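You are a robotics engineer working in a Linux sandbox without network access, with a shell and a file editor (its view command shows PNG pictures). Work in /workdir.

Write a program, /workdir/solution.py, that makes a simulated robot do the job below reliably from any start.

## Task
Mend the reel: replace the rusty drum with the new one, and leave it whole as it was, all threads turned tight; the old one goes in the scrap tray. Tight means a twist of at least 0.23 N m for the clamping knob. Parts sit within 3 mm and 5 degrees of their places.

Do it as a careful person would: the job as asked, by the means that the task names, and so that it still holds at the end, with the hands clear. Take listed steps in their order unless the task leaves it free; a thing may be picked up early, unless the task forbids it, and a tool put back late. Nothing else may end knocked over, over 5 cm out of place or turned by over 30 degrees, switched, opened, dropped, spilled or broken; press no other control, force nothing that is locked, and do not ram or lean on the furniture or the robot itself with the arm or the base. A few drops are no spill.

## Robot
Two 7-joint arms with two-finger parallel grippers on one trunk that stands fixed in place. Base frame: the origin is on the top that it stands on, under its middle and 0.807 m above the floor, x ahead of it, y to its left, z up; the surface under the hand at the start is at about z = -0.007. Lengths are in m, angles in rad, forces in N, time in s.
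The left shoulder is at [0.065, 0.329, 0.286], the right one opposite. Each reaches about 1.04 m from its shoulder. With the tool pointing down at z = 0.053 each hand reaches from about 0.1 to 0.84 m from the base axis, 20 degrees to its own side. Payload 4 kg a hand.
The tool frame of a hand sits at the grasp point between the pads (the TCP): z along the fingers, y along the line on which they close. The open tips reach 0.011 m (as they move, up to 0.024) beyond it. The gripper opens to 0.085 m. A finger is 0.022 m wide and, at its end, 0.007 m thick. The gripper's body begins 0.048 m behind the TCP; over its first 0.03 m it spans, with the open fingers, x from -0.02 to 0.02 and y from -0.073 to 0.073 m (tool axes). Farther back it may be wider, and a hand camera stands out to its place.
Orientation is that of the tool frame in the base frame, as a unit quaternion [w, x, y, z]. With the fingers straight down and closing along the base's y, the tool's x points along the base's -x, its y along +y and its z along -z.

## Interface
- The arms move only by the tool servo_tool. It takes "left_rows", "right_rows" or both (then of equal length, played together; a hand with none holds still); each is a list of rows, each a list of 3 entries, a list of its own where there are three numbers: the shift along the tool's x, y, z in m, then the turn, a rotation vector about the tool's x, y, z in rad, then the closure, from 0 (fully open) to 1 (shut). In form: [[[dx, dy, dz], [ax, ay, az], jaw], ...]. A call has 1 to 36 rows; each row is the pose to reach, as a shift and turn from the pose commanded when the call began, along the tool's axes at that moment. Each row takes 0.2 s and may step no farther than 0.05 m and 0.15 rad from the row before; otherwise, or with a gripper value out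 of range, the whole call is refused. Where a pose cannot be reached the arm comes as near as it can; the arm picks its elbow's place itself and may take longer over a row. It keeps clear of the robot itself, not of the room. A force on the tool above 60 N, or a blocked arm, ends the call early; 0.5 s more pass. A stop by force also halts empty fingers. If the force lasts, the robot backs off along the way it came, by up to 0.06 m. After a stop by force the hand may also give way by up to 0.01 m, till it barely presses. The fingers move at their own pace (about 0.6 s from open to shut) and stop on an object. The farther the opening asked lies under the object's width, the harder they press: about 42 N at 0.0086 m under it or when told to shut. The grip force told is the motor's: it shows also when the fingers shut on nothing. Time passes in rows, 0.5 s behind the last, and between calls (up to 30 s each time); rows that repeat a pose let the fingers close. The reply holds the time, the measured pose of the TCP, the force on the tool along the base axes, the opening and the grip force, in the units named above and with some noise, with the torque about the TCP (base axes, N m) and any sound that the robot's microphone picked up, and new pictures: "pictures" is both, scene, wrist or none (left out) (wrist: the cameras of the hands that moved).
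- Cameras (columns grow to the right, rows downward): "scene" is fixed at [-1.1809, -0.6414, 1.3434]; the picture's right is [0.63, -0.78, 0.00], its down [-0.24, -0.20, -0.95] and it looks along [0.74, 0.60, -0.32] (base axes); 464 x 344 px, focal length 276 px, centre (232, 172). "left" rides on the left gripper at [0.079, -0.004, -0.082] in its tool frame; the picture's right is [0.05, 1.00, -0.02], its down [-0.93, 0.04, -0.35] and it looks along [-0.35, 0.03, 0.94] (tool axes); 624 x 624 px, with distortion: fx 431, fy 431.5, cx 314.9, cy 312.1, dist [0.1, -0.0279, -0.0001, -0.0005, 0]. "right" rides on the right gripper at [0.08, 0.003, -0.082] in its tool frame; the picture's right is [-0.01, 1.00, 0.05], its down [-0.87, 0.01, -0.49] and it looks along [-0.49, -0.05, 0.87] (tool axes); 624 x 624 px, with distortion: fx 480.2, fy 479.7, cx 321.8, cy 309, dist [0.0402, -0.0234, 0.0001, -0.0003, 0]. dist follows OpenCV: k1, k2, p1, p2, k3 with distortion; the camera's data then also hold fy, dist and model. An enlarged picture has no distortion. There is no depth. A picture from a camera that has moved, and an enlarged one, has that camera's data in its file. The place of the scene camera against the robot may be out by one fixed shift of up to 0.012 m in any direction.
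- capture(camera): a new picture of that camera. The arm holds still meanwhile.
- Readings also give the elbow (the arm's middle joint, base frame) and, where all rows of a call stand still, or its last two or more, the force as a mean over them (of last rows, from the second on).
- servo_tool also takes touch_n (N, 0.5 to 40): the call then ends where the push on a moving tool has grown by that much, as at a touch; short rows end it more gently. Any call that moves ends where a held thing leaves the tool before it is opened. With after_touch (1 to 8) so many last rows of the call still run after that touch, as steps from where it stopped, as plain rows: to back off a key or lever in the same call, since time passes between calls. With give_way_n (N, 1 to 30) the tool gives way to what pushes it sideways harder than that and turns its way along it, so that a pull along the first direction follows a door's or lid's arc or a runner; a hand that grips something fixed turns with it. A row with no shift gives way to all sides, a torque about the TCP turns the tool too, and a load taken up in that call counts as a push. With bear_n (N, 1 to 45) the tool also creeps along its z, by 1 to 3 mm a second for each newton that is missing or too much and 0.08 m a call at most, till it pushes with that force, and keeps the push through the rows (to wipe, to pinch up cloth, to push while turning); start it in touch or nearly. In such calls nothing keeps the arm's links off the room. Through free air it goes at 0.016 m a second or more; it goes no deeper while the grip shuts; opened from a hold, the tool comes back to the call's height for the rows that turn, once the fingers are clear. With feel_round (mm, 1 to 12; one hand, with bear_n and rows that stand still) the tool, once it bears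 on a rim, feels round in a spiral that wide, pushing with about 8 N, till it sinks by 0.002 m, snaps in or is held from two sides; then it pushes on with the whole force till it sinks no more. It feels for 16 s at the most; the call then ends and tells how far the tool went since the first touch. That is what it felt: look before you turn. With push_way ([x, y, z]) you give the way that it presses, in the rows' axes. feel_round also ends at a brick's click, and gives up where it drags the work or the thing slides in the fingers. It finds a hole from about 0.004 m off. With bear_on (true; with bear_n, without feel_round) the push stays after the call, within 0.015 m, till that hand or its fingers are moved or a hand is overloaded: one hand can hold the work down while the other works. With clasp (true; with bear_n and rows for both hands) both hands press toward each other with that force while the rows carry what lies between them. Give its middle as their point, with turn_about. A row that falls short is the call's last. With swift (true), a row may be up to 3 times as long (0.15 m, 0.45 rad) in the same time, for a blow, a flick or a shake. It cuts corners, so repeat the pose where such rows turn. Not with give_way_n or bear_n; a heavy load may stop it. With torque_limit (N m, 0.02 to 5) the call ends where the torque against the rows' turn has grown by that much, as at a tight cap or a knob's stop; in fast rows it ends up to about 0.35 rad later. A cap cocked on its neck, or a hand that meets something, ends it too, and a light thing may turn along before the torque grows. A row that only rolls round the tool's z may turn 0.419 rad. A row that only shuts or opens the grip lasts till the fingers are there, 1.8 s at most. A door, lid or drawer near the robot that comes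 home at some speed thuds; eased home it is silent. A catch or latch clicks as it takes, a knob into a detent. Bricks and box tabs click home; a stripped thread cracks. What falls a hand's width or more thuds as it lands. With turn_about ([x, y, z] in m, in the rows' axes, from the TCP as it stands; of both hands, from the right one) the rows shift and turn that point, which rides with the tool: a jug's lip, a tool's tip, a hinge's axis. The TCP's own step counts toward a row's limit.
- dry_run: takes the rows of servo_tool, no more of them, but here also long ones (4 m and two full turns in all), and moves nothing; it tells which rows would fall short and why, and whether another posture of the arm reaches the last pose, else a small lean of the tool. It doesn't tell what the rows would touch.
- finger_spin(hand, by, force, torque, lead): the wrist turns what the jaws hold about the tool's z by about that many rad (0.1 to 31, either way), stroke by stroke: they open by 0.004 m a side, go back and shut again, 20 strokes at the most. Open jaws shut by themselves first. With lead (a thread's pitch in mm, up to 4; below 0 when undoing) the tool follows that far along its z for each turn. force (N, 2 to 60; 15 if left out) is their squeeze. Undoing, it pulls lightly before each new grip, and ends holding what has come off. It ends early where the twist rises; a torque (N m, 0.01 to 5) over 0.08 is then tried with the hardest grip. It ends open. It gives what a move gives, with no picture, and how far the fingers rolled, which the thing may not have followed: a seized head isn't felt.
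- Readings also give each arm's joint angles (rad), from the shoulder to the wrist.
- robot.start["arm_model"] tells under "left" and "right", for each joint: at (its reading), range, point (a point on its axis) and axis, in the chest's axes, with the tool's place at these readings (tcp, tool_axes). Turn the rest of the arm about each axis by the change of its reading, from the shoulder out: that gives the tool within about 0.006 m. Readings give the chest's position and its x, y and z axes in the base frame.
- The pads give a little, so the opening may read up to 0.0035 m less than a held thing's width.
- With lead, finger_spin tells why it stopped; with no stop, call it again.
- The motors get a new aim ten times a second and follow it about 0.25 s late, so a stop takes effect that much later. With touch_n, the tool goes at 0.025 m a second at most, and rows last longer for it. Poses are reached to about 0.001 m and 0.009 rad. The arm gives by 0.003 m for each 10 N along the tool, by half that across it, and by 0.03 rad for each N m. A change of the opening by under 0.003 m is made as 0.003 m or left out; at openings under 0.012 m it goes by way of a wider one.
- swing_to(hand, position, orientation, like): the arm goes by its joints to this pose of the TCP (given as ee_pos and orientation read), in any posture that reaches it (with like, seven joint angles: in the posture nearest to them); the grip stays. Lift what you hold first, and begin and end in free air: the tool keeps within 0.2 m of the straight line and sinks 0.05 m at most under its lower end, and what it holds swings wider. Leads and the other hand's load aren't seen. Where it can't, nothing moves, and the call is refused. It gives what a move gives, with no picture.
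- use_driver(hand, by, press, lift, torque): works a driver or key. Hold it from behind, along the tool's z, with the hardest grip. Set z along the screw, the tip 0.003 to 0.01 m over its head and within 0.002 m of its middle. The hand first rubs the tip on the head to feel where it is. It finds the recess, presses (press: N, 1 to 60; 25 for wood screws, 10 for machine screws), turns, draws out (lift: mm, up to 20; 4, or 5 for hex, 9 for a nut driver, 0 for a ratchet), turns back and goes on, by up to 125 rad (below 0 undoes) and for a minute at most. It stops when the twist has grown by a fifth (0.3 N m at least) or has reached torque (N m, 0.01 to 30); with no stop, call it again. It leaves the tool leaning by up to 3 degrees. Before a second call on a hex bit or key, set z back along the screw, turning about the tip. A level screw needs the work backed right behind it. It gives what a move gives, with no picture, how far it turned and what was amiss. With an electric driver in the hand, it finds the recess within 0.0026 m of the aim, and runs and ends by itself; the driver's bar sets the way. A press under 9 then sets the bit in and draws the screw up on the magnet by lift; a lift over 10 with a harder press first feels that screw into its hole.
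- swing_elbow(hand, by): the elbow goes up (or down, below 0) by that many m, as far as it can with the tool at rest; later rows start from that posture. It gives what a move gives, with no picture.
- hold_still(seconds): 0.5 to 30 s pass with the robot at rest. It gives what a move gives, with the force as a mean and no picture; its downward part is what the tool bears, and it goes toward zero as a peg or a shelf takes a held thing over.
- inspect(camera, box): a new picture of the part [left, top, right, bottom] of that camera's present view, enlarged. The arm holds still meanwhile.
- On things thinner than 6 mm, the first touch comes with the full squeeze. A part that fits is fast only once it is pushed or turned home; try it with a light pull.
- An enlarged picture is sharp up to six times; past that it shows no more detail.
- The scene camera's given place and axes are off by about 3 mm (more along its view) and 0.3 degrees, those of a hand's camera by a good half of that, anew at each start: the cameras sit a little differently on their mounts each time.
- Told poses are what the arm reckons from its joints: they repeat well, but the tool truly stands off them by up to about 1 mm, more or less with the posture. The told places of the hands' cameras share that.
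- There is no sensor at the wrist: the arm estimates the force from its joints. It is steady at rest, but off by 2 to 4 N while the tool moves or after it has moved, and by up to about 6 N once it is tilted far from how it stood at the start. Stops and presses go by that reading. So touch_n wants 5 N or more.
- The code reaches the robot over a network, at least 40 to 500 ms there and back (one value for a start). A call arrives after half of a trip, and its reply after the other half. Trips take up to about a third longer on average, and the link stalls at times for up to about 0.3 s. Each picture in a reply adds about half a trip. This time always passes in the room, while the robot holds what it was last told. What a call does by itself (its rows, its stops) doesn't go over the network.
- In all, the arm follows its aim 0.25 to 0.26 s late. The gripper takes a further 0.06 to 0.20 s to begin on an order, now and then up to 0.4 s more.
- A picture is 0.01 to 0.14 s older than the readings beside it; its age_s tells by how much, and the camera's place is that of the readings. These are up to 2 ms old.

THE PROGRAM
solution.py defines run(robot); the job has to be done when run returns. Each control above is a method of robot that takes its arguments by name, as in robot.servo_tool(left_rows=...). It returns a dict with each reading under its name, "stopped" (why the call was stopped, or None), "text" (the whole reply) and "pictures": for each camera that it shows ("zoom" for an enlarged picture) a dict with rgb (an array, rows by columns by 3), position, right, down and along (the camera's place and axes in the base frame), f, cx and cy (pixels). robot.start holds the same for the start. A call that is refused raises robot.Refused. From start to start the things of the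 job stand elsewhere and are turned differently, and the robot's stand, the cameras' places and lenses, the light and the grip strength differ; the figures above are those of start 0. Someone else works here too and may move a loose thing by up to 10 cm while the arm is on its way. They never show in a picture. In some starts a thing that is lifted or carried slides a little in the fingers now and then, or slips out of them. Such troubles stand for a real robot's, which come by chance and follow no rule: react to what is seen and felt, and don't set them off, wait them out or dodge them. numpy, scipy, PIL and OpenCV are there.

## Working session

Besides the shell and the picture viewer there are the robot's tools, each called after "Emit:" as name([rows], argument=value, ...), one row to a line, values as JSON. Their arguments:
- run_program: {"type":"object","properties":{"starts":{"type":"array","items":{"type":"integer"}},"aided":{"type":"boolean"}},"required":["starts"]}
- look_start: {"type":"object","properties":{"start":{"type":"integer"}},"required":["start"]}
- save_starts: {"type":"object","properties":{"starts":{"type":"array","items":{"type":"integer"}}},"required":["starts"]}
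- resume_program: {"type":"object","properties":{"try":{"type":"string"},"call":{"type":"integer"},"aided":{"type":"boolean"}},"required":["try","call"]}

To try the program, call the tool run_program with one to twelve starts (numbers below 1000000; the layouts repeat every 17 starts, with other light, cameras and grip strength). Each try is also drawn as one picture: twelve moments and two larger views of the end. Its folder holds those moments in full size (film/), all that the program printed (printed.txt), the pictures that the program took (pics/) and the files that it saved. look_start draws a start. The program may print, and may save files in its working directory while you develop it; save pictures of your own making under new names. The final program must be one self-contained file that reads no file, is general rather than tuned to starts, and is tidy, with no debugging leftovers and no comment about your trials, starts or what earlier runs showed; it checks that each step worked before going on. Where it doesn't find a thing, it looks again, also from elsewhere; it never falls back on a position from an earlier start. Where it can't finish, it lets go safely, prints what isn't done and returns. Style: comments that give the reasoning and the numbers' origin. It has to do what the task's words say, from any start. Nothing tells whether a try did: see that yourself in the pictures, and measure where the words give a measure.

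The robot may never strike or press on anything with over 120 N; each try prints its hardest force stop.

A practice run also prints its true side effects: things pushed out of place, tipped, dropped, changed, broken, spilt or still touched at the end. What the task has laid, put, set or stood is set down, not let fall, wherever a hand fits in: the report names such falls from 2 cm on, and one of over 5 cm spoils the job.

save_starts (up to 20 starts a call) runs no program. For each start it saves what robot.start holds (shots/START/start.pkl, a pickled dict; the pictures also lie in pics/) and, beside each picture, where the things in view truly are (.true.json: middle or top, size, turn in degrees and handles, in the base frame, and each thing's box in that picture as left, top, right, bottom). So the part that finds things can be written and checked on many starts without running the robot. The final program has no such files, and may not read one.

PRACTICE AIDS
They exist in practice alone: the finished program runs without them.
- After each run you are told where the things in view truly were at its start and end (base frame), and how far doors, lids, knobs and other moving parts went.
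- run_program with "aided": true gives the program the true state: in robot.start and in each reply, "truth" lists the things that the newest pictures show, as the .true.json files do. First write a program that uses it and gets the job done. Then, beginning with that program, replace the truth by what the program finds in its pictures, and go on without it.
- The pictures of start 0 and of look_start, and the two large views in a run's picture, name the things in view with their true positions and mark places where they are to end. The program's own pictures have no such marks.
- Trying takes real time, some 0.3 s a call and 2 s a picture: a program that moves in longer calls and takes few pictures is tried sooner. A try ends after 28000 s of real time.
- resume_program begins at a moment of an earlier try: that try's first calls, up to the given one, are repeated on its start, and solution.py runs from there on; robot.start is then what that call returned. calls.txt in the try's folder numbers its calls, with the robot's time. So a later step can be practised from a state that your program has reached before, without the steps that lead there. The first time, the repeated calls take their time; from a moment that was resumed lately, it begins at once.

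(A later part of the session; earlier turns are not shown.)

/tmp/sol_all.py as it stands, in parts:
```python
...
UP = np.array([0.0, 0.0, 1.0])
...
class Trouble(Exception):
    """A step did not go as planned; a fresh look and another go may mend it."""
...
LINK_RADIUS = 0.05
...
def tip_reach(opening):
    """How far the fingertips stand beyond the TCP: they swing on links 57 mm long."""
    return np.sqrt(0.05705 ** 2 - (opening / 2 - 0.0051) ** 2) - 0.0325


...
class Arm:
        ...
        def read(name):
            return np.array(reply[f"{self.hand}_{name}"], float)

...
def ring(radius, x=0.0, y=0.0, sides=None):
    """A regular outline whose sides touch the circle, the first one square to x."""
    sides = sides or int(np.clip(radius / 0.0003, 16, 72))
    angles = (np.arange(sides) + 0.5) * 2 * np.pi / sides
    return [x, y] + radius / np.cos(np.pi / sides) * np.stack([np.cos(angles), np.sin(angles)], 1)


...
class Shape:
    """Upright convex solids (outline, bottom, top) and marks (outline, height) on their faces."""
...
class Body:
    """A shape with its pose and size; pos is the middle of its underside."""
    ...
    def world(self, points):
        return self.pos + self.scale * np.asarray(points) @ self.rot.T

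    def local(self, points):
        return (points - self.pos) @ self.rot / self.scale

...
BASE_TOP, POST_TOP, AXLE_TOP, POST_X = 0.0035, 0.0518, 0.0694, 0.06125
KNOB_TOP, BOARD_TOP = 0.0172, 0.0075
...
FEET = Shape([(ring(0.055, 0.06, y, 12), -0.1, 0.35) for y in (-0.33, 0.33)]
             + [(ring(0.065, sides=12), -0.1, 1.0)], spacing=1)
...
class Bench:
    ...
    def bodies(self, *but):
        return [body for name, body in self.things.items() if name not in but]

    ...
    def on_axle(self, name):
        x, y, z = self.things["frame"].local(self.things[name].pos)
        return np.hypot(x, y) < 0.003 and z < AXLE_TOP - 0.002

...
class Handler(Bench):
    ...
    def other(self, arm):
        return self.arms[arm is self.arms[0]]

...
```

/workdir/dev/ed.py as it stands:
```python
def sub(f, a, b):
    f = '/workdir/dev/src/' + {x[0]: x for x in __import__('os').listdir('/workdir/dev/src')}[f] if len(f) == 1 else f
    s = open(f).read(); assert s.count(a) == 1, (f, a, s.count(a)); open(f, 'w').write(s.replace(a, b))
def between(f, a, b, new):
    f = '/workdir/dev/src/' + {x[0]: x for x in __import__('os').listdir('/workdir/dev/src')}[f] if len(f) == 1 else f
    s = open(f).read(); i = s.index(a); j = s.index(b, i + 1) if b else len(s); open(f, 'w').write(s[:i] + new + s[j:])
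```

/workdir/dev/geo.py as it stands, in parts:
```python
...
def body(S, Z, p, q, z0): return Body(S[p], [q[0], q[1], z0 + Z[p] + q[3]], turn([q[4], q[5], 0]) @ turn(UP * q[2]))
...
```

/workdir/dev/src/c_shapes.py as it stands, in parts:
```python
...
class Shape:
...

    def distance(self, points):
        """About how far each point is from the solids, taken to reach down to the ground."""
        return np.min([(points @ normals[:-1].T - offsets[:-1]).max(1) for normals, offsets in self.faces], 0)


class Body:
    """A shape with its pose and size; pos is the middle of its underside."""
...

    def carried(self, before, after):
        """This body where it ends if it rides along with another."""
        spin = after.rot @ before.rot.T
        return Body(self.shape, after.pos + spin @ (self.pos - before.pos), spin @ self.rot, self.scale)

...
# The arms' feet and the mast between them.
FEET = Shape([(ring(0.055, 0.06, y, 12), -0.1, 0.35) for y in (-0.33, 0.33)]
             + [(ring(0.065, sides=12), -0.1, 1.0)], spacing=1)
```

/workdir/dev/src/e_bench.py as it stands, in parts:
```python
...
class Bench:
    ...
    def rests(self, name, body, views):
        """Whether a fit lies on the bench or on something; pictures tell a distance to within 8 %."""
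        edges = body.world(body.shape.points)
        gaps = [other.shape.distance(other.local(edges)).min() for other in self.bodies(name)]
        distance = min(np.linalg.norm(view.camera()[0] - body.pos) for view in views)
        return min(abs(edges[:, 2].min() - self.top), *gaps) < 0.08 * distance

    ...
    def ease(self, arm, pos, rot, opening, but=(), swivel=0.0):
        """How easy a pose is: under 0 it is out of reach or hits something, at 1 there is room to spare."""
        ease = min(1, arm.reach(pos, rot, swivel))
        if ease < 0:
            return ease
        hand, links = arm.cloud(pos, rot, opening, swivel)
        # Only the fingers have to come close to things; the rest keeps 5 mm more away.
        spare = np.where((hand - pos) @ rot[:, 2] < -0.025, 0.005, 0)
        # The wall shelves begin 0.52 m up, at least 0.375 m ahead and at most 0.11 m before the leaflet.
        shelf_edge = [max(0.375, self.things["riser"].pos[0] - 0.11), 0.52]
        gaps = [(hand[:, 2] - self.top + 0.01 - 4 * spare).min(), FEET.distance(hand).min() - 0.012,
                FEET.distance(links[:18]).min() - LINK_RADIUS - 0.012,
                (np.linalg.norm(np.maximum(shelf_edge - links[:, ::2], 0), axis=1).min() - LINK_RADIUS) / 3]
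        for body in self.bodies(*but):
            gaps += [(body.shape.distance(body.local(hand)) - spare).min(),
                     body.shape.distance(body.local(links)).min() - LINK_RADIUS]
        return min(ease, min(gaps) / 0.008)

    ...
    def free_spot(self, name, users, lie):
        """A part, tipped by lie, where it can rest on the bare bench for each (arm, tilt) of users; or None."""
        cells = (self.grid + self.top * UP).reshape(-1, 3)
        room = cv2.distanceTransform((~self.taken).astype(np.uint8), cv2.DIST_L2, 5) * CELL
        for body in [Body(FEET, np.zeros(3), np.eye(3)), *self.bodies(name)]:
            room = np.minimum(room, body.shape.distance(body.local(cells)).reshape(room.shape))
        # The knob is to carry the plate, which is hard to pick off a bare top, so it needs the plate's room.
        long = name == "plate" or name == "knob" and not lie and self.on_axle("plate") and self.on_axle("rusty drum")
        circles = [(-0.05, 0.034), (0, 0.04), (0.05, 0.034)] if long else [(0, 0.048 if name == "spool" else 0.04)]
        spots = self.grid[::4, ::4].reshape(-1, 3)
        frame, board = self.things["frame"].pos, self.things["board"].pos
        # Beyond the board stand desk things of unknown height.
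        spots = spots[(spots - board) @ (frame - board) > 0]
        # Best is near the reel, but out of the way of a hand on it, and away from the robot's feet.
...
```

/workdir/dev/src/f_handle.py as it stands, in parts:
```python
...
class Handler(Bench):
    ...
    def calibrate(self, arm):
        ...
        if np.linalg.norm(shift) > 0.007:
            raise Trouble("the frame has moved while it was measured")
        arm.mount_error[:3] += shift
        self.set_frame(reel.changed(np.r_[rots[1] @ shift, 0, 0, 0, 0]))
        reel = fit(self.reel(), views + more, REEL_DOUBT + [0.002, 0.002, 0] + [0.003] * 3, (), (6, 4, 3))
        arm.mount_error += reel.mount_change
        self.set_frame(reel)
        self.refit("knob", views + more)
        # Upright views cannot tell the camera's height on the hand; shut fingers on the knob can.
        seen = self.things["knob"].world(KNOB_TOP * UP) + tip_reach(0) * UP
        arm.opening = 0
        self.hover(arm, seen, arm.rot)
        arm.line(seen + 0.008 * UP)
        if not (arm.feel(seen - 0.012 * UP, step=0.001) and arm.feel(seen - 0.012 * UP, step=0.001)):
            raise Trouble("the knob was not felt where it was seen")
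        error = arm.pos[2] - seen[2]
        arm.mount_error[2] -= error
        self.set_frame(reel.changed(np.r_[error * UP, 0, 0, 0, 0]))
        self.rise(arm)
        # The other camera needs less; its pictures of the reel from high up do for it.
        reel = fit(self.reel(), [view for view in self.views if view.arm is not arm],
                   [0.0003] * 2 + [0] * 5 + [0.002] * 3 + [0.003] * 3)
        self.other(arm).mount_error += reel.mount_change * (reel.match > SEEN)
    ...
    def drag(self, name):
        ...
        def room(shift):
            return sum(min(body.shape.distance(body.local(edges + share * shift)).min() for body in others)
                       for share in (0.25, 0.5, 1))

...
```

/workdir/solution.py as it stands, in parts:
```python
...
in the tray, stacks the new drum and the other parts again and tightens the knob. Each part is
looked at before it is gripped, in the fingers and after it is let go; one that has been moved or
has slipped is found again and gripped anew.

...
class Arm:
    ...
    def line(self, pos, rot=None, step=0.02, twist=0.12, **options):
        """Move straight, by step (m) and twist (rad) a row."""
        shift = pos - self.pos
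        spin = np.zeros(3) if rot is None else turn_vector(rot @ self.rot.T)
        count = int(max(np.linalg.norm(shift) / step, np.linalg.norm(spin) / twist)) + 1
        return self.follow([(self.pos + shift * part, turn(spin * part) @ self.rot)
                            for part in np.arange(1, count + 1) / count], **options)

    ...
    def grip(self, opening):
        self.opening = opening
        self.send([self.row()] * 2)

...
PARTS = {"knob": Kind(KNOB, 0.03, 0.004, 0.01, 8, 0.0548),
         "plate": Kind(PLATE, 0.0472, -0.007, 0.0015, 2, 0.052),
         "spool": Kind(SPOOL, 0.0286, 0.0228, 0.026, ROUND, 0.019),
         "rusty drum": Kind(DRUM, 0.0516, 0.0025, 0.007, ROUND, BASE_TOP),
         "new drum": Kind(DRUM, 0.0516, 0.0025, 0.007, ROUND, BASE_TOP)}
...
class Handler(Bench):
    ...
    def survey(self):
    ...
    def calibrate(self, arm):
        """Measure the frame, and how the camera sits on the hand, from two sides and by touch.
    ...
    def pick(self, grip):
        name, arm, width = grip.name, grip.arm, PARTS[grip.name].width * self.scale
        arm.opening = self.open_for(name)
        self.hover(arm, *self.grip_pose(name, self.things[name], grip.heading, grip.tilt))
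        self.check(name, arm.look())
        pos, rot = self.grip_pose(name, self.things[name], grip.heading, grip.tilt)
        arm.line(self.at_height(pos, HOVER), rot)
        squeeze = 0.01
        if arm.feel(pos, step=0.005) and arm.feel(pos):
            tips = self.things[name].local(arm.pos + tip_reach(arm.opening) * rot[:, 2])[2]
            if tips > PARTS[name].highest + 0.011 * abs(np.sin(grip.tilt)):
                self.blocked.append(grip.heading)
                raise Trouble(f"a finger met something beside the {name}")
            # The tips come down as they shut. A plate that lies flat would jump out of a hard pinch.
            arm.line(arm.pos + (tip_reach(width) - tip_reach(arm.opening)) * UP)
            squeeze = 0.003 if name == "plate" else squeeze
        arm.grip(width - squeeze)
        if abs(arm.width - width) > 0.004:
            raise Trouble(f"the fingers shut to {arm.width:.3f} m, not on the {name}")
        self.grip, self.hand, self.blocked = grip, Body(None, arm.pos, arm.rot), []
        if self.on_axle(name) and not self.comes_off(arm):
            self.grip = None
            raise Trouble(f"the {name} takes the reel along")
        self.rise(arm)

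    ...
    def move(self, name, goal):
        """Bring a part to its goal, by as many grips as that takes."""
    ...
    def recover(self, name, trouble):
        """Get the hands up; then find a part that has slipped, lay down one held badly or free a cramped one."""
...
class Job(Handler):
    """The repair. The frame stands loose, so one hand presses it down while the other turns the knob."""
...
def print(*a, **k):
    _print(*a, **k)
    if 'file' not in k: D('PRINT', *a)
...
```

```bash
cd /workdir/dev; cp -r src src_v36; grep -n "distance(\|FEET" src/*.py | cut -c1-170; cat > /tmp/e.py <<'E'
exec(open('/workdir/dev/ed.py').read())
sub('c', '''
    def distance(self, points):
        """About how far each point is from the solids, taken to reach down to the ground."""
        return np.min([(points @ normals[:-1].T - offsets[:-1]).max(1) for normals, offsets in self.faces], 0)
''', '')
sub('c', '''    def carried(self, before, after):''', '''    def distance(self, points):
        """About how far each point is from the solids; those of an upright body reach down to the ground."""
        points, last = self.local(points), -1 if self.rot[2, 2] > 0.9 else None
        return np.min([(points @ normals.T - offsets)[:, :last].max(1) for normals, offsets in self.shape.faces], 0)

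    def carried(self, before, after):''')
sub('c', '''FEET = Shape([(ring(0.055, 0.06, y, 12), -0.1, 0.35) for y in (-0.33, 0.33)]
             + [(ring(0.065, sides=12), -0.1, 1.0)], spacing=1)''', '''FEET = Body(Shape([(ring(0.055, 0.06, y, 12), -0.1, 0.35) for y in (-0.33, 0.33)]
                  + [(ring(0.065, sides=12), -0.1, 1.0)], spacing=1), np.zeros(3), np.eye(3))''')
sub('e', 'other.shape.distance(other.local(edges)).min()', 'other.distance(edges).min()')
sub('e', '''            gaps += [(body.shape.distance(body.local(hand)) - spare).min(),
                     body.shape.distance(body.local(links)).min() - LINK_RADIUS]''', '''            gaps += [(body.distance(hand) - spare).min(), body.distance(links).min() - LINK_RADIUS]''')
sub('e', '''        for body in [Body(FEET, np.zeros(3), np.eye(3)), *self.bodies(name)]:
            room = np.minimum(room, body.shape.distance(body.local(cells)).reshape(room.shape))''', '''        for body in [FEET, *self.bodies(name)]:
            room = np.minimum(room, body.distance(cells).reshape(room.shape))''')
sub('f', '[Body(FEET, np.zeros(3), np.eye(3)), *self.bodies(name)]', '[FEET, *self.bodies(name)]')
sub('f', '''            return sum(min(body.shape.distance(body.local(edges + share * shift)).min() for body in others)
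                       for share in (0.25, 0.5, 1))''', '''            return sum(min(body.distance(edges + share * shift).min() for body in others) for share in (0.25, 0.5, 1))''')
sub('f', '''        # Upright views cannot tell the camera's height on the hand; shut fingers on the knob can.
        seen = self.things["knob"].world(KNOB_TOP * UP) + tip_reach(0) * UP
''', '''        # Upright views cannot tell the camera's height on the hand; shut fingers on the reel's top can.
        name, height = ("knob", KNOB_TOP) if self.on_axle("knob") else ("frame", AXLE_TOP)
        seen = self.things[name].world(height * UP) + tip_reach(0) * UP
''')
sub('f', 'raise Trouble("the knob was not felt where it was seen")', 'raise Trouble(f"the {name} was not felt where it was seen")')
E
python3 /tmp/e.py; grep -n "distance(" src/d_view.py; cat src/d_view.py
```

```text
src/b_arm.py:179:            return min(0.008, *(FEET.distance(self.cloud(*pose, self.opening)[0]).min() for pose in poses))
src/c_shapes.py:56:    def distance(self, points):
src/c_shapes.py:146:FEET = Shape([(ring(0.055, 0.06, y, 12), -0.1, 0.35) for y in (-0.33, 0.33)]
src/e_bench.py:130:        gaps = [other.shape.distance(other.local(edges)).min() for other in self.bodies(name)]
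src/e_bench.py:213:        gaps = [(hand[:, 2] - self.top + 0.01 - 4 * spare).min(), FEET.distance(hand).min() - 0.012,
src/e_bench.py:214:                FEET.distance(links[:18]).min() - LINK_RADIUS - 0.012,
src/e_bench.py:217:            gaps += [(body.shape.distance(body.local(hand)) - spare).min(),
src/e_bench.py:218:                     body.shape.distance(body.local(links)).min() - LINK_RADIUS]
src/e_bench.py:261:        for body in [Body(FEET, np.zeros(3), np.eye(3)), *self.bodies(name)]:
src/e_bench.py:262:            room = np.minimum(room, body.shape.distance(body.local(cells)).reshape(room.shape))
src/f_handle.py:388:        part, others = self.things[name], [Body(FEET, np.zeros(3), np.eye(3)), *self.bodies(name)]
src/f_handle.py:392:            return sum(min(body.shape.distance(body.local(edges + share * shift)).min() for body in others)


# ---------------------------------------------------------------- seeing

# Relative changes of red, green and blue as brightness and two tints. The tints count more:
# shadows and glare change the brightness, but only another material changes the tint much.
TINTS = np.array([[1 / 3, 1 / 3, 1 / 3], [1.2, -1.2, 0], [0.7, 0.7, -1.4]], np.float32).T


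class View:
    """The picture that an arm's last reply holds, with the hand as it then stood."""

    def __init__(self, arm):
        self.arm = arm
        self.picture = arm.reply["pictures"][arm.hand]
        self.hand = Body(Shape(hand_shape(arm.width).solids[:-1], spacing=1), arm.pos, arm.rot)
        self.rgb = cv2.GaussianBlur(np.asarray(self.picture["rgb"], np.float32), (0, 0), 0.7)

    def camera(self, change=0):
        """The camera's place and axes, corrected for how it truly sits on its mount."""
        error = self.arm.mount_error + change
        axes = np.array([self.picture[name] for name in ("right", "down", "along")]).T
        return self.picture["position"] + self.hand.rot @ error[:3], turn(self.hand.rot @ error[3:]) @ axes

    def project(self, points, change=0):
        eye, axes = self.camera(change)
        seen = (points - eye) @ axes
        x, y = np.clip(seen[:, :2] / np.maximum(seen[:, 2:], 1e-6), -1, 1).T
        k1, k2, p1, p2, k3 = self.picture.get("dist", np.zeros(5))
        square = x * x + y * y
        stretch = 1 + square * (k1 + square * (k2 + square * k3)) + 2 * (p1 * y + p2 * x)
        focal = self.picture["f"]
        return np.stack([(x * stretch + p2 * square) * focal + self.picture["cx"],
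                         (y * stretch + p1 * square) * self.picture.get("fy", focal) + self.picture["cy"]], 1)

    def shows(self, points, bodies=()):
        """Which points lie in the picture and behind neither the hand nor one of these bodies."""
        pixels, eye = self.project(points), self.camera()[0]
        shown = ((pixels > 3) & (pixels < np.array(self.rgb.shape[1::-1]) - 4)).all(1)
        for body in (self.hand, *bodies):
            shown[shown] = ~body.shape.hides(body.local(points[shown]), body.local(eye))
        return shown

    def sample(self, pixels):
        return cv2.remap(self.rgb, pixels.astype(np.float32), None, cv2.INTER_CUBIC,
                         borderMode=cv2.BORDER_REPLICATE)

    def edges_near(self, body, others, reach, change=0):
        """Search the picture across each of the body's edge points in view, by reach pixels.

        Gives the points, the edges' normals in the picture, and at each half pixel of the search
        how clear an edge is there (0 to 1) and how far off it lies exactly.
        """
        shape = body.shape
        drawn = shape.outlined(body.local(self.camera()[0]))
        drawn[drawn] = self.shows(body.world(shape.points[drawn]), (body, *others))
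        points = shape.points[drawn]
        pixels = self.project(body.world(points), change)
        steps = np.arange(-reach - 1, reach + 1.1, 0.5)
        if not drawn.any():
            return points, pixels, *np.zeros((2, 0, len(steps) - 4))
        along = self.project(body.world(points + 1e-4 * shape.tangents[drawn]), change) - pixels
        along /= np.linalg.norm(along, axis=1, keepdims=True) + 1e-12
        normals = along[:, ::-1] * [1, -1]
        across = pixels[:, None] + steps[:, None] * normals[:, None]
        lines = [self.sample(across + aside * along[:, None]) for aside in (-1.5, 0, 1.5)]
        profile = sum(lines) / 3
        light = profile.mean(1, keepdims=True) + 25
        strength = np.linalg.norm((profile[:, 2:] - profile[:, :-2]) / light @ TINTS, axis=2)
        # An edge that crosses the model's at a slant is some other edge.
        strength -= np.linalg.norm((lines[2] - lines[0])[:, 1:-1] / light @ TINTS, axis=2) / 3
        before, here, after = strength[:, :-2], strength[:, 1:-1], strength[:, 2:]
        # Wood grain and camera grain stay under about 3 % a pixel.
        clear = np.where((here >= before) & (here > after) & (here > 0), here ** 2 / (here ** 2 + 0.04 ** 2), 0)
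        bend = np.minimum(before - 2 * here + after, -1e-6)
        return points, normals, clear, steps[2:-2] + np.clip(0.25 * (before - after) / bend, -0.25, 0.25)

    def from_above(self, grid, height, bodies=()):
        """The picture laid onto a level grid, as brightness and tints, and which cells it shows."""
        points = (grid + height * UP).reshape(-1, 3)
        colours = np.maximum(self.sample(self.project(points).reshape(*grid.shape[:2], 2)), 0)
        return np.log(colours + 8) @ TINTS, self.shows(points, bodies).reshape(grid.shape[:2])

    def tints_at(self, points, bodies):
        """Brightness and tints, less the bench's, at those of the points that are in view."""
        colours = np.maximum(self.sample(self.project(points)[None])[0], 0)
        return (np.log(colours + 8) @ TINTS - self.arm.bench_tint)[self.shows(points, bodies)]


def fit(body, views, doubt, others=(), reaches=(20, 8, 3)):
    """Lay the body's edges on the pictures' edges.

    doubt says how far off each may be: shift (3), turn (3), size, and the shift (3) and turn (3)
    of the camera on its mount; what is zero or left out stays. The new body's match is the share
    of its edges in view that the pictures bear out, its evidence their number in a picture.
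    """
    doubt = np.r_[doubt, np.zeros(13 - len(doubt))]
    free = np.diag(doubt)[doubt > 0]
    state = np.zeros(len(free))
    dice = np.random.default_rng(0)
    for reach in reaches:
        change = state @ free
        found = [view.edges_near(body.changed(change), others, reach, change[7:]) for view in views]
        clear, offsets = (np.concatenate([edges[i] for edges in found]) for i in (2, 3))
        if len(clear) < 20:
            return body.changed(np.zeros(7))

        def across(change):
            moved = body.changed(change)
            return np.concatenate([(view.project(moved.world(points), change[7:]) * normals).sum(1)
                                   for view, (points, normals, _, _) in zip(views, found)])

        slope = (np.stack([across(change + 0.001 * way) for way in free], 1) - across(change)[:, None]) / 0.001
        each = np.arange(len(clear))
        # First a vote among many poses, as shadows and the drum's spiral would trap a plain descent.
        cells = np.arange(clear.shape[1])
        width = 1 + reach / 12
        votes = (clear[:, None] * np.exp(-((cells[:, None] - cells) / (2 * width)) ** 2)).max(2)
        votes[:, [0, -1]] = 0
        spread = np.minimum(1, 0.4 * reach / np.sqrt((slope ** 2).mean(0) + 1e-9))
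        step = np.zeros(len(free))
        for share in (1, 0.6, 0.3):
            tries = step + np.r_[[0 * step], share * spread * dice.normal(size=(50 * reach, len(free)))]
            at = np.clip(np.rint(2 * (tries @ slope.T + reach)).astype(int), 0, cells[-1])
            step = tries[(votes[each, at].sum(1) - ((state + tries) ** 2).sum(1)).argmax()]
        # Then least squares. Neighbouring points err alike, so each counts as 1.5 pixels unsure.
        for _ in range(5):
            misses = (slope @ step)[:, None] - offsets
            weights = clear / (1 + (misses / width) ** 2) ** 2 / 1.5 ** 2
            best = each, weights.argmax(1)
            step = step - np.linalg.solve(slope.T @ (weights[best][:, None] * slope) + np.eye(len(free)),
                                          slope.T @ (weights[best] * misses[best]) + state + step)
        state += step
    fitted = body.changed(state @ free)
    # Edges of both directions have to agree, or an oblong that has slid lengthwise would still pass.
    agree, ways = clear[best] * np.exp(-(misses[best] / 1.5) ** 2), slope[:, :2]
    fitted.match = np.sqrt(abs(np.linalg.det(agree * ways.T @ ways) / (np.linalg.det(ways.T @ ways) + 1e-9)))
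    fitted.evidence, fitted.mount_change = agree.sum() / len(views), (state @ free)[7:]
    return fitted


CELL = 0.002


def level_grid(low, high):
    """Points CELL apart at height 0, from the corner low to the corner high; x runs down the rows."""
    x, y = np.mgrid[low[0]:high[0]:CELL, low[1]:high[1]:CELL]
    return np.dstack([x, y, 0 * x])


def edge_field(views, grid, height, bodies=()):
    """The edges on a level grid, as the mean over the views.

    A gradient squared as a complex number keeps the edge's direction but not which side is lighter.
    """
    total, count = 0, 0
    for view in views:
        tints, shown = view.from_above(grid, height, bodies)
        shown = cv2.erode(shown.astype(np.uint8), np.ones((5, 5)))
        gradient = cv2.Sobel(tints, -1, 0, 1, scale=0.125) + 1j * cv2.Sobel(tints, -1, 1, 0, scale=0.125)
        squared = (gradient ** 2).sum(2)
        total, count = total + shown * squared / (np.abs(squared) + 0.04 ** 2), count + shown
    return total / np.maximum(count, 1)


def tint_field(views, grid, height, test, bodies=()):
    """From 1 where all views see a tint that passes the test to -1 where none does; 0 if unseen."""
    total, count = 0, 0
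    for view in views:
        tints, shown = view.from_above(grid, height, bodies)
        passed = test(cv2.blur(tints, (3, 3)) - view.arm.bench_tint)
        total, count = total + shown * np.where(passed, 1, -1), count + shown
    return total / np.maximum(count, 1)


def not_wood(tints):
    return np.hypot(tints[..., 1], tints[..., 2]) > 0.2


def red(tints):
    return tints[..., 1] > 0.45


def dark(tints):
    return not_wood(tints) & (tints[..., 0] < -0.25)


def best_places(field, grid, points, weights, yaws, count=1):
    """Slide and turn weighted points over a field; gives (score, place, yaw) of the best fits."""
    half = int(np.linalg.norm(points, axis=1).max() / CELL) + 2
    planes = [cv2.GaussianBlur(part.astype(np.float32), (0, 0), 1) for part in (field.real, field.imag)]
    scores = []
    for yaw in yaws:
        cells = np.rint(points @ turn(yaw * UP).T / CELL).astype(int) + half
        stencil = np.zeros((2 * half + 1,) * 2, np.complex64)
        np.add.at(stencil, (cells[:, 0], cells[:, 1]), weights * np.exp(2j * yaw * np.iscomplexobj(field)))
        scores.append(sum(cv2.filter2D(plane, -1, part / len(points), borderType=cv2.BORDER_CONSTANT)
                          for plane, part in zip(planes, (stencil.real, stencil.imag))))
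    best, best_yaw = np.max(scores, 0), np.argmax(scores, 0)
    places = []
    for _ in range(count):
        cell = np.unravel_index(best.argmax(), best.shape)
        places.append((best[cell], grid[cell], yaws[best_yaw[cell]]))
        best[np.linalg.norm(grid - grid[cell], axis=2) < 0.02] = -np.inf
    return places


def fit_guess(guess, views, doubt, others):
    """Fit from a rough guess. The two cameras disagree by some pixels, so only the one that sees more counts."""
    shares = {view: view.shows(guess.world(guess.shape.points[::5]), others).mean() for view in views}
    arm = max(views, key=lambda one: sum(shares[view] for view in views if view.arm is one.arm)).arm
    own = [view for view in views if view.arm is arm and shares[view] > 0.3]
    return fit(guess, own, doubt, others, (16, 10, 4)) if own else guess


def candidates(shape, views, grid, height, scale, doubt, others=()):
    """Fits of a shape, from the places where the top of its first solid lies best on edges."""
    outline, _, top = shape.solids[0]
    rim = Shape([], [(outline * scale, 0)], spacing=CELL / 2)
    field = edge_field(views, grid, height + top * scale, others)
    yaws = np.radians(np.arange(0, 180, 2.5)) if len(outline) == 4 else [0.0]
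    for _, place, yaw in best_places(field, grid, rim.points, -np.exp(2j * bearing(rim.tangents.T)), yaws, 4):
        yield fit_guess(Body(shape, place + height * UP, turn(yaw * UP), scale), views, doubt, others)


def fallen_knobs(views, grid, height, scale, doubt, others):
    """Fits of the knob at the dark spots of its size: on its foot, its foot's rim, its side and its top."""
    patch = level_grid((-0.022, -0.022), (0.023, 0.023)).reshape(-1, 3)
    weights = np.where(np.linalg.norm(patch, axis=1) < 0.014, 2.5, -1)
    places = best_places(tint_field(views, grid, height + 0.012, dark, others), grid, patch, weights, [0.0], 3)
    for (_, place, _), yaw, angle in itertools.product(places, (0, EIGHTH / 2), (0, 0.68, QUARTER, np.pi)):
        for guess in toppled(Body(KNOB, place + height * UP, turn(yaw * UP), scale), angle):
            yield fit_guess(guess, views, doubt, others)


def best_match(bodies):
    return max(bodies, key=lambda body: body.match)
```

```bash
cd /workdir/dev; cat > /tmp/e.py <<'E'
exec(open('/workdir/dev/ed.py').read())
between('f', '            tips = self.things[name].local(', '            squeeze = 0.003', '''            # The tips come down as they shut. A plate that lies flat would jump out of a hard pinch.
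            higher = arm.pos + (tip_reach(width) - tip_reach(arm.opening)) * UP
            if higher[2] - pos[2] > PARTS[name].highest - PARTS[name].tips:
                self.blocked.append(grip.heading)
                raise Trouble(f"a finger met something beside the {name}")
            arm.line(higher)
''')
sub('a', '''looked at before it is gripped, in the fingers and after it is let go; one that has been moved or
has slipped is found again and gripped anew.''', '''looked at before it is gripped, in the fingers and after it is let go; one that has been moved or
has slipped is found again and gripped anew, and a knob that has toppled is stood up.''')
E
python3 /tmp/e.py; cat drop2.py; cat build.sh; cat > recal.py <<'E'


# ---- dev only: calibrates again with the knob off
def run(robot):
    job = Job(robot)
    job.survey(); job.move("knob", "bench")
    for k in range(2):
        for arm in job.arms:
            try:
                print('before', arm.hand, 1000 * arm.mount_error, 1000 * job.top)
                job.calibrate(arm); print('after', arm.hand, 1000 * arm.mount_error, 1000 * job.top)
            except Trouble as e:
                print('FAIL', e); job.recover('knob', e)
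        if k == 0:
            job.calibrate(job.worker)
            job.move("plate", "knob"); job.move("spool", "bench"); job.move("rusty drum", "tray")
E
./build.sh recal.py; python3 -m py_compile ../solution.py && echo ok
```

```text
# ---- dev only: lets parts go on the way, to try the recovery
_send, _init = Arm.send, Job.__init__
_S = dict(grip=None, left=None, drops=0)
def _jinit(self, robot):
    _init(self, robot); _S['job'] = self; _S['dice'] = np.random.default_rng(int(np.asarray(robot.start['pictures']['left']['rgb']).sum()))
Job.__init__ = _jinit
def _dsend(self, rows, pictures="none", **options):
    job, dice = _S['job'], _S['dice']
    if job.grip is not _S['grip']:
        _S['grip'] = job.grip; _S['left'] = int(dice.integers(6, 20)) if job.grip and _S['drops'] < 7 and dice.random() < (0.6 if job.on_axle(job.grip.name) else 0.3) else None
    if job.grip and job.grip.arm is self and _S['left'] is not None and not options and pictures == 'none':
        n = _S['left']; _S['left'] -= len(rows)
        if _S['left'] < 0:
            _S['left'] = None; _S['drops'] += 1; rows = rows + [rows[-1]] * 3
            _send(self, rows[:n] + [[*r[:2], closure(self.width + 0.004)] for r in rows[n:n + 3]])
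            print('DROP', job.grip.name, np.round(1000 * (self.pos - job.things[job.grip.name].pos)))
            raise Slipped("x")
    return _send(self, rows, pictures, **options)
Arm.send = _dsend
#!/bin/bash
cd /workdir/dev; if [ "$1" = final ]; then cat src/*.py > ../solution.py; else cat src/*.py $@ hook.py > ../solution.py; fi; python3 -m py_compile ../solution.py && wc -l ../solution.py
1713 ../solution.py
ok
```

Emit:
run_program(starts=[73,80], aided=true)

```text
start 73: the program ran to its end; ended at 873 s after 311 calls; force stops 0; side effects: none; picture: runs/037_start73/film.png
truly, at the start (base frame, m): reel frame middle [0.318, -0.041, 0.027], turned -52.0 degrees; new drum middle [0.316, -0.299, 0.008], turned 56.0 degrees; strap spool middle [0.318, -0.041, 0.028], turned -52.0 degrees; side plate middle [0.318, -0.041, 0.045], turned -52.0 degrees; clamping knob middle [0.318, -0.041, 0.055], turned -52.0 degrees; reel scrap top [0.232, 0.204, -0.003], turned -73.0 degrees; reel leaflet middle [0.578, -0.079, 0.261], turned -86.0 degrees; leaflet riser middle [0.559, -0.08, 0.06], turned -86.0 degrees; postage label printer print button middle [0.614, -0.47, 0.088], slid to -0.0 (shut 0.0, open 0.002); punch lever middle [0.626, 0.364, 0.269], turned to -0.0 degrees (shut 0.0, open 60.0); reel parts board middle [0.284, -0.335, 0.001], turned -85.0 degrees; label roll lid middle [0.689, -0.438, 0.091], turned to -0.0 degrees (shut 0.0, open 100.0); postage label printer middle [0.643, -0.441, 0.039], turned -87.0 degrees; scrap tray middle [0.232, 0.204, 0.006], turned -73.0 degrees; punch waste drawer middle [0.534, 0.359, 0.005], slid to 0.0 (shut 0.0, open 0.115); punch pins middle [0.636, 0.365, 0.067], slid to -0.0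 (shut 0.0, open 0.015)
truly, at the end (base frame, m): reel frame middle [0.32, -0.042, 0.027], turned -52.0 degrees; new drum middle [0.316, -0.299, 0.008], turned 56.0 degrees; strap spool middle [0.18, 0.037, 0.009], turned -35.0 degrees; side plate middle [0.172, -0.066, 0.011], turned 151.0 degrees; clamping knob middle [0.173, -0.066, 0.001], turned 128.0 degrees; rusty drum middle [0.233, 0.204, 0.004], turned -71.0 degrees; reel scrap top [0.232, 0.204, -0.003], turned -73.0 degrees; leaflet riser middle [0.559, -0.08, 0.06], turned -86.0 degrees; reel leaflet middle [0.578, -0.079, 0.261], turned -86.0 degrees; scrap tray middle [0.232, 0.204, 0.006], turned -73.0 degrees; reel parts board middle [0.284, -0.335, 0.001], turned -85.0 degrees; sticky tape middle [0.021, 0.131, 0.002], turned -45.0 degrees; top left bench drawer middle [0.217, 0.224, -0.155], slid to 0.0 (shut 0.0, open 0.45)
truly, parts that move: postage label printer print button slides from 0 (shut) to 2 (open) mm: -0 at the start, -0 to -0 on the way, -0 at the end; punch lever turns from 0 (shut) to 60 (open) degrees: -0 at the start, -0 to -0 on the way, -0 at the end; label roll lid turns from 0 (shut) to 100 (open) degrees: -0 at the start, -0 to -0 on the way, -0 at the end; punch waste drawer slides from 0 (shut) to 115 (open) mm: 0 at the start, 0 to 0 on the way, 0 at the end; punch pins slides from 0 (shut) to 15 (open) mm: -0 at the start, -0 to -0 on the way, -0 at the end; top left bench drawer slides from 0 (shut) to 450 (open) mm: 0 at the start, 0 to 0 on the way, 0 at the end; calculator clear key slides from 0 (shut) to 2 (open) mm: -0 at the start, -0 to -0 on the way, -0 at the end; middle left bench drawer slides from 0 (shut) to 450 (open) mm: 0 at the start, 0 to 0 on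 the way, 0 at the end
before left [-1.6  0.8 -2.8 -2.1 -5.5  1.3] -6.876206606611869
after left [-1.4  1.2 -2.3 -1.6 -2.6  1.5] -7.327337525934443
before right [ 2.7  2.9 -4.3  2.  -1.7  4.4] -7.327337525934443
after right [ 2.3  1.  -5.5  2.1  0.7  3. ] -7.904743454712966
before left [-1.2 -0.  -2.6 -3.8 -3.4  0.8] -7.577664613380571
after left [-0.5  1.  -2.6 -2.2 -5.2  2.6] -7.608876010676859
before right [ 2.2  4.4 -4.4  2.5  1.   6.3] -7.608876010676859
after right [ 2.2  0.8 -4.8  1.1 -0.6  3. ] -7.607887323545865
calls 311 pictures 53

start 80: the program ran to its end; ended at 770 s after 307 calls; force stops 0; side effects: none; picture: runs/037_start80/film.png
truly, at the start (base frame, m): reel frame middle [0.25, -0.054, 0.034], turned -55.0 degrees; new drum middle [0.25, -0.242, 0.015], turned -163.0 degrees; strap spool middle [0.25, -0.054, 0.035], turned -55.0 degrees; side plate middle [0.25, -0.054, 0.053], turned -55.0 degrees; clamping knob middle [0.25, -0.054, 0.064], turned -180.0 degrees; reel scrap top [0.239, 0.249, 0.004], turned -85.0 degrees; reel leaflet middle [0.552, -0.101, 0.267], turned -99.0 degrees; leaflet riser middle [0.534, -0.098, 0.067], turned -99.0 degrees; reel parts board middle [0.24, -0.32, 0.008], turned -105.0 degrees; punch lever middle [0.644, 0.327, 0.271], turned to -0.0 degrees (shut 0.0, open 60.0); postage label printer print button middle [0.491, -0.492, 0.09], slid to -0.0 (shut 0.0, open 0.002); scrap tray middle [0.239, 0.249, 0.015], turned -85.0 degrees; label roll lid middle [0.567, -0.475, 0.093], turned to -0.0 degrees (shut 0.0, open 100.0); alkaline battery middle [0.003, -0.184, 0.006], turned -51.0 degrees; postage label printer middle [0.523, -0.47, 0.044], turned -96.0 degrees
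truly, at the end (base frame, m): reel frame middle [0.25, -0.055, 0.034], turned -55.0 degrees; new drum middle [0.25, -0.242, 0.015], turned -163.0 degrees; strap spool middle [0.164, 0.077, 0.016], turned -30.0 degrees; side plate middle [0.356, 0.053, 0.018], turned -46.0 degrees; clamping knob middle [0.356, 0.053, 0.008], turned 22.0 degrees; rusty drum middle [0.238, 0.25, 0.012], turned -84.0 degrees; reel scrap top [0.239, 0.249, 0.004], turned -85.0 degrees; leaflet riser middle [0.534, -0.098, 0.067], turned -99.0 degrees; reel parts board middle [0.24, -0.32, 0.008], turned -105.0 degrees; alkaline battery middle [0.003, -0.184, 0.006], turned -51.0 degrees; reel leaflet middle [0.552, -0.101, 0.267], turned -99.0 degrees; scrap tray middle [0.239, 0.249, 0.015], turned -85.0 degrees; sticky tape middle [-0.035, 0.157, 0.009], turned -147.0 degrees
truly, parts that move: punch lever turns from 0 (shut) to 60 (open) degrees: -0 at the start, -0 to -0 on the way, -0 at the end; postage label printer print button slides from 0 (shut) to 2 (open) mm: -0 at the start, -0 to -0 on the way, -0 at the end; label roll lid turns from 0 (shut) to 100 (open) degrees: -0 at the start, -0 to -0 on the way, -0 at the end; punch waste drawer slides from 0 (shut) to 113 (open) mm: 0 at the start, 0 to 0 on the way, 0 at the end; calculator seven key slides from 0 (shut) to 2 (open) mm: -0 at the start, -0 to -0 on the way, -0 at the end; calculator four key slides from 0 (shut) to 2 (open) mm: -0 at the start, -0 to -0 on the way, -0 at the end; calculator one key slides from 0 (shut) to 2 (open) mm: -0 at the start, -0 to -0 on the way, -0 at the end; calculator clear key slides from 0 (shut) to 2 (open) mm: -0 at the start, -0 to -0 on the way, -0 at the end
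before left [-0.2 -0.2 -1.8 -2.9 -2.4  1.7] -0.09159794094058035
after left [-1.2  0.6 -1.  -2.   0.8  4.9] -0.9720237505189001
before right [ 0.8  1.1  4.2 -4.7 -4.4  1.3] -0.9720237505189001
after right [-0.   0.6  3.8 -2.1 -0.9  0.4] -0.4314385404484267
before left [ 0.4 -1.9 -1.4 -8.8 -0.4  1.7] -0.5843413943135699
after left [-0.8  0.4 -1.9 -2.3  0.8  1.3] -0.6067384810453731
before right [ 1.   1.2  4.  -4.  -4.   0.7] -0.6067384810453731
after right [-0.4  0.5  4.3 -3.7 -1.2  1.1] -0.2765313797728313
calls 307 pictures 53
```

```bash
cd /workdir/dev; ./build.sh drop2.py
```

```text
1718 ../solution.py
```

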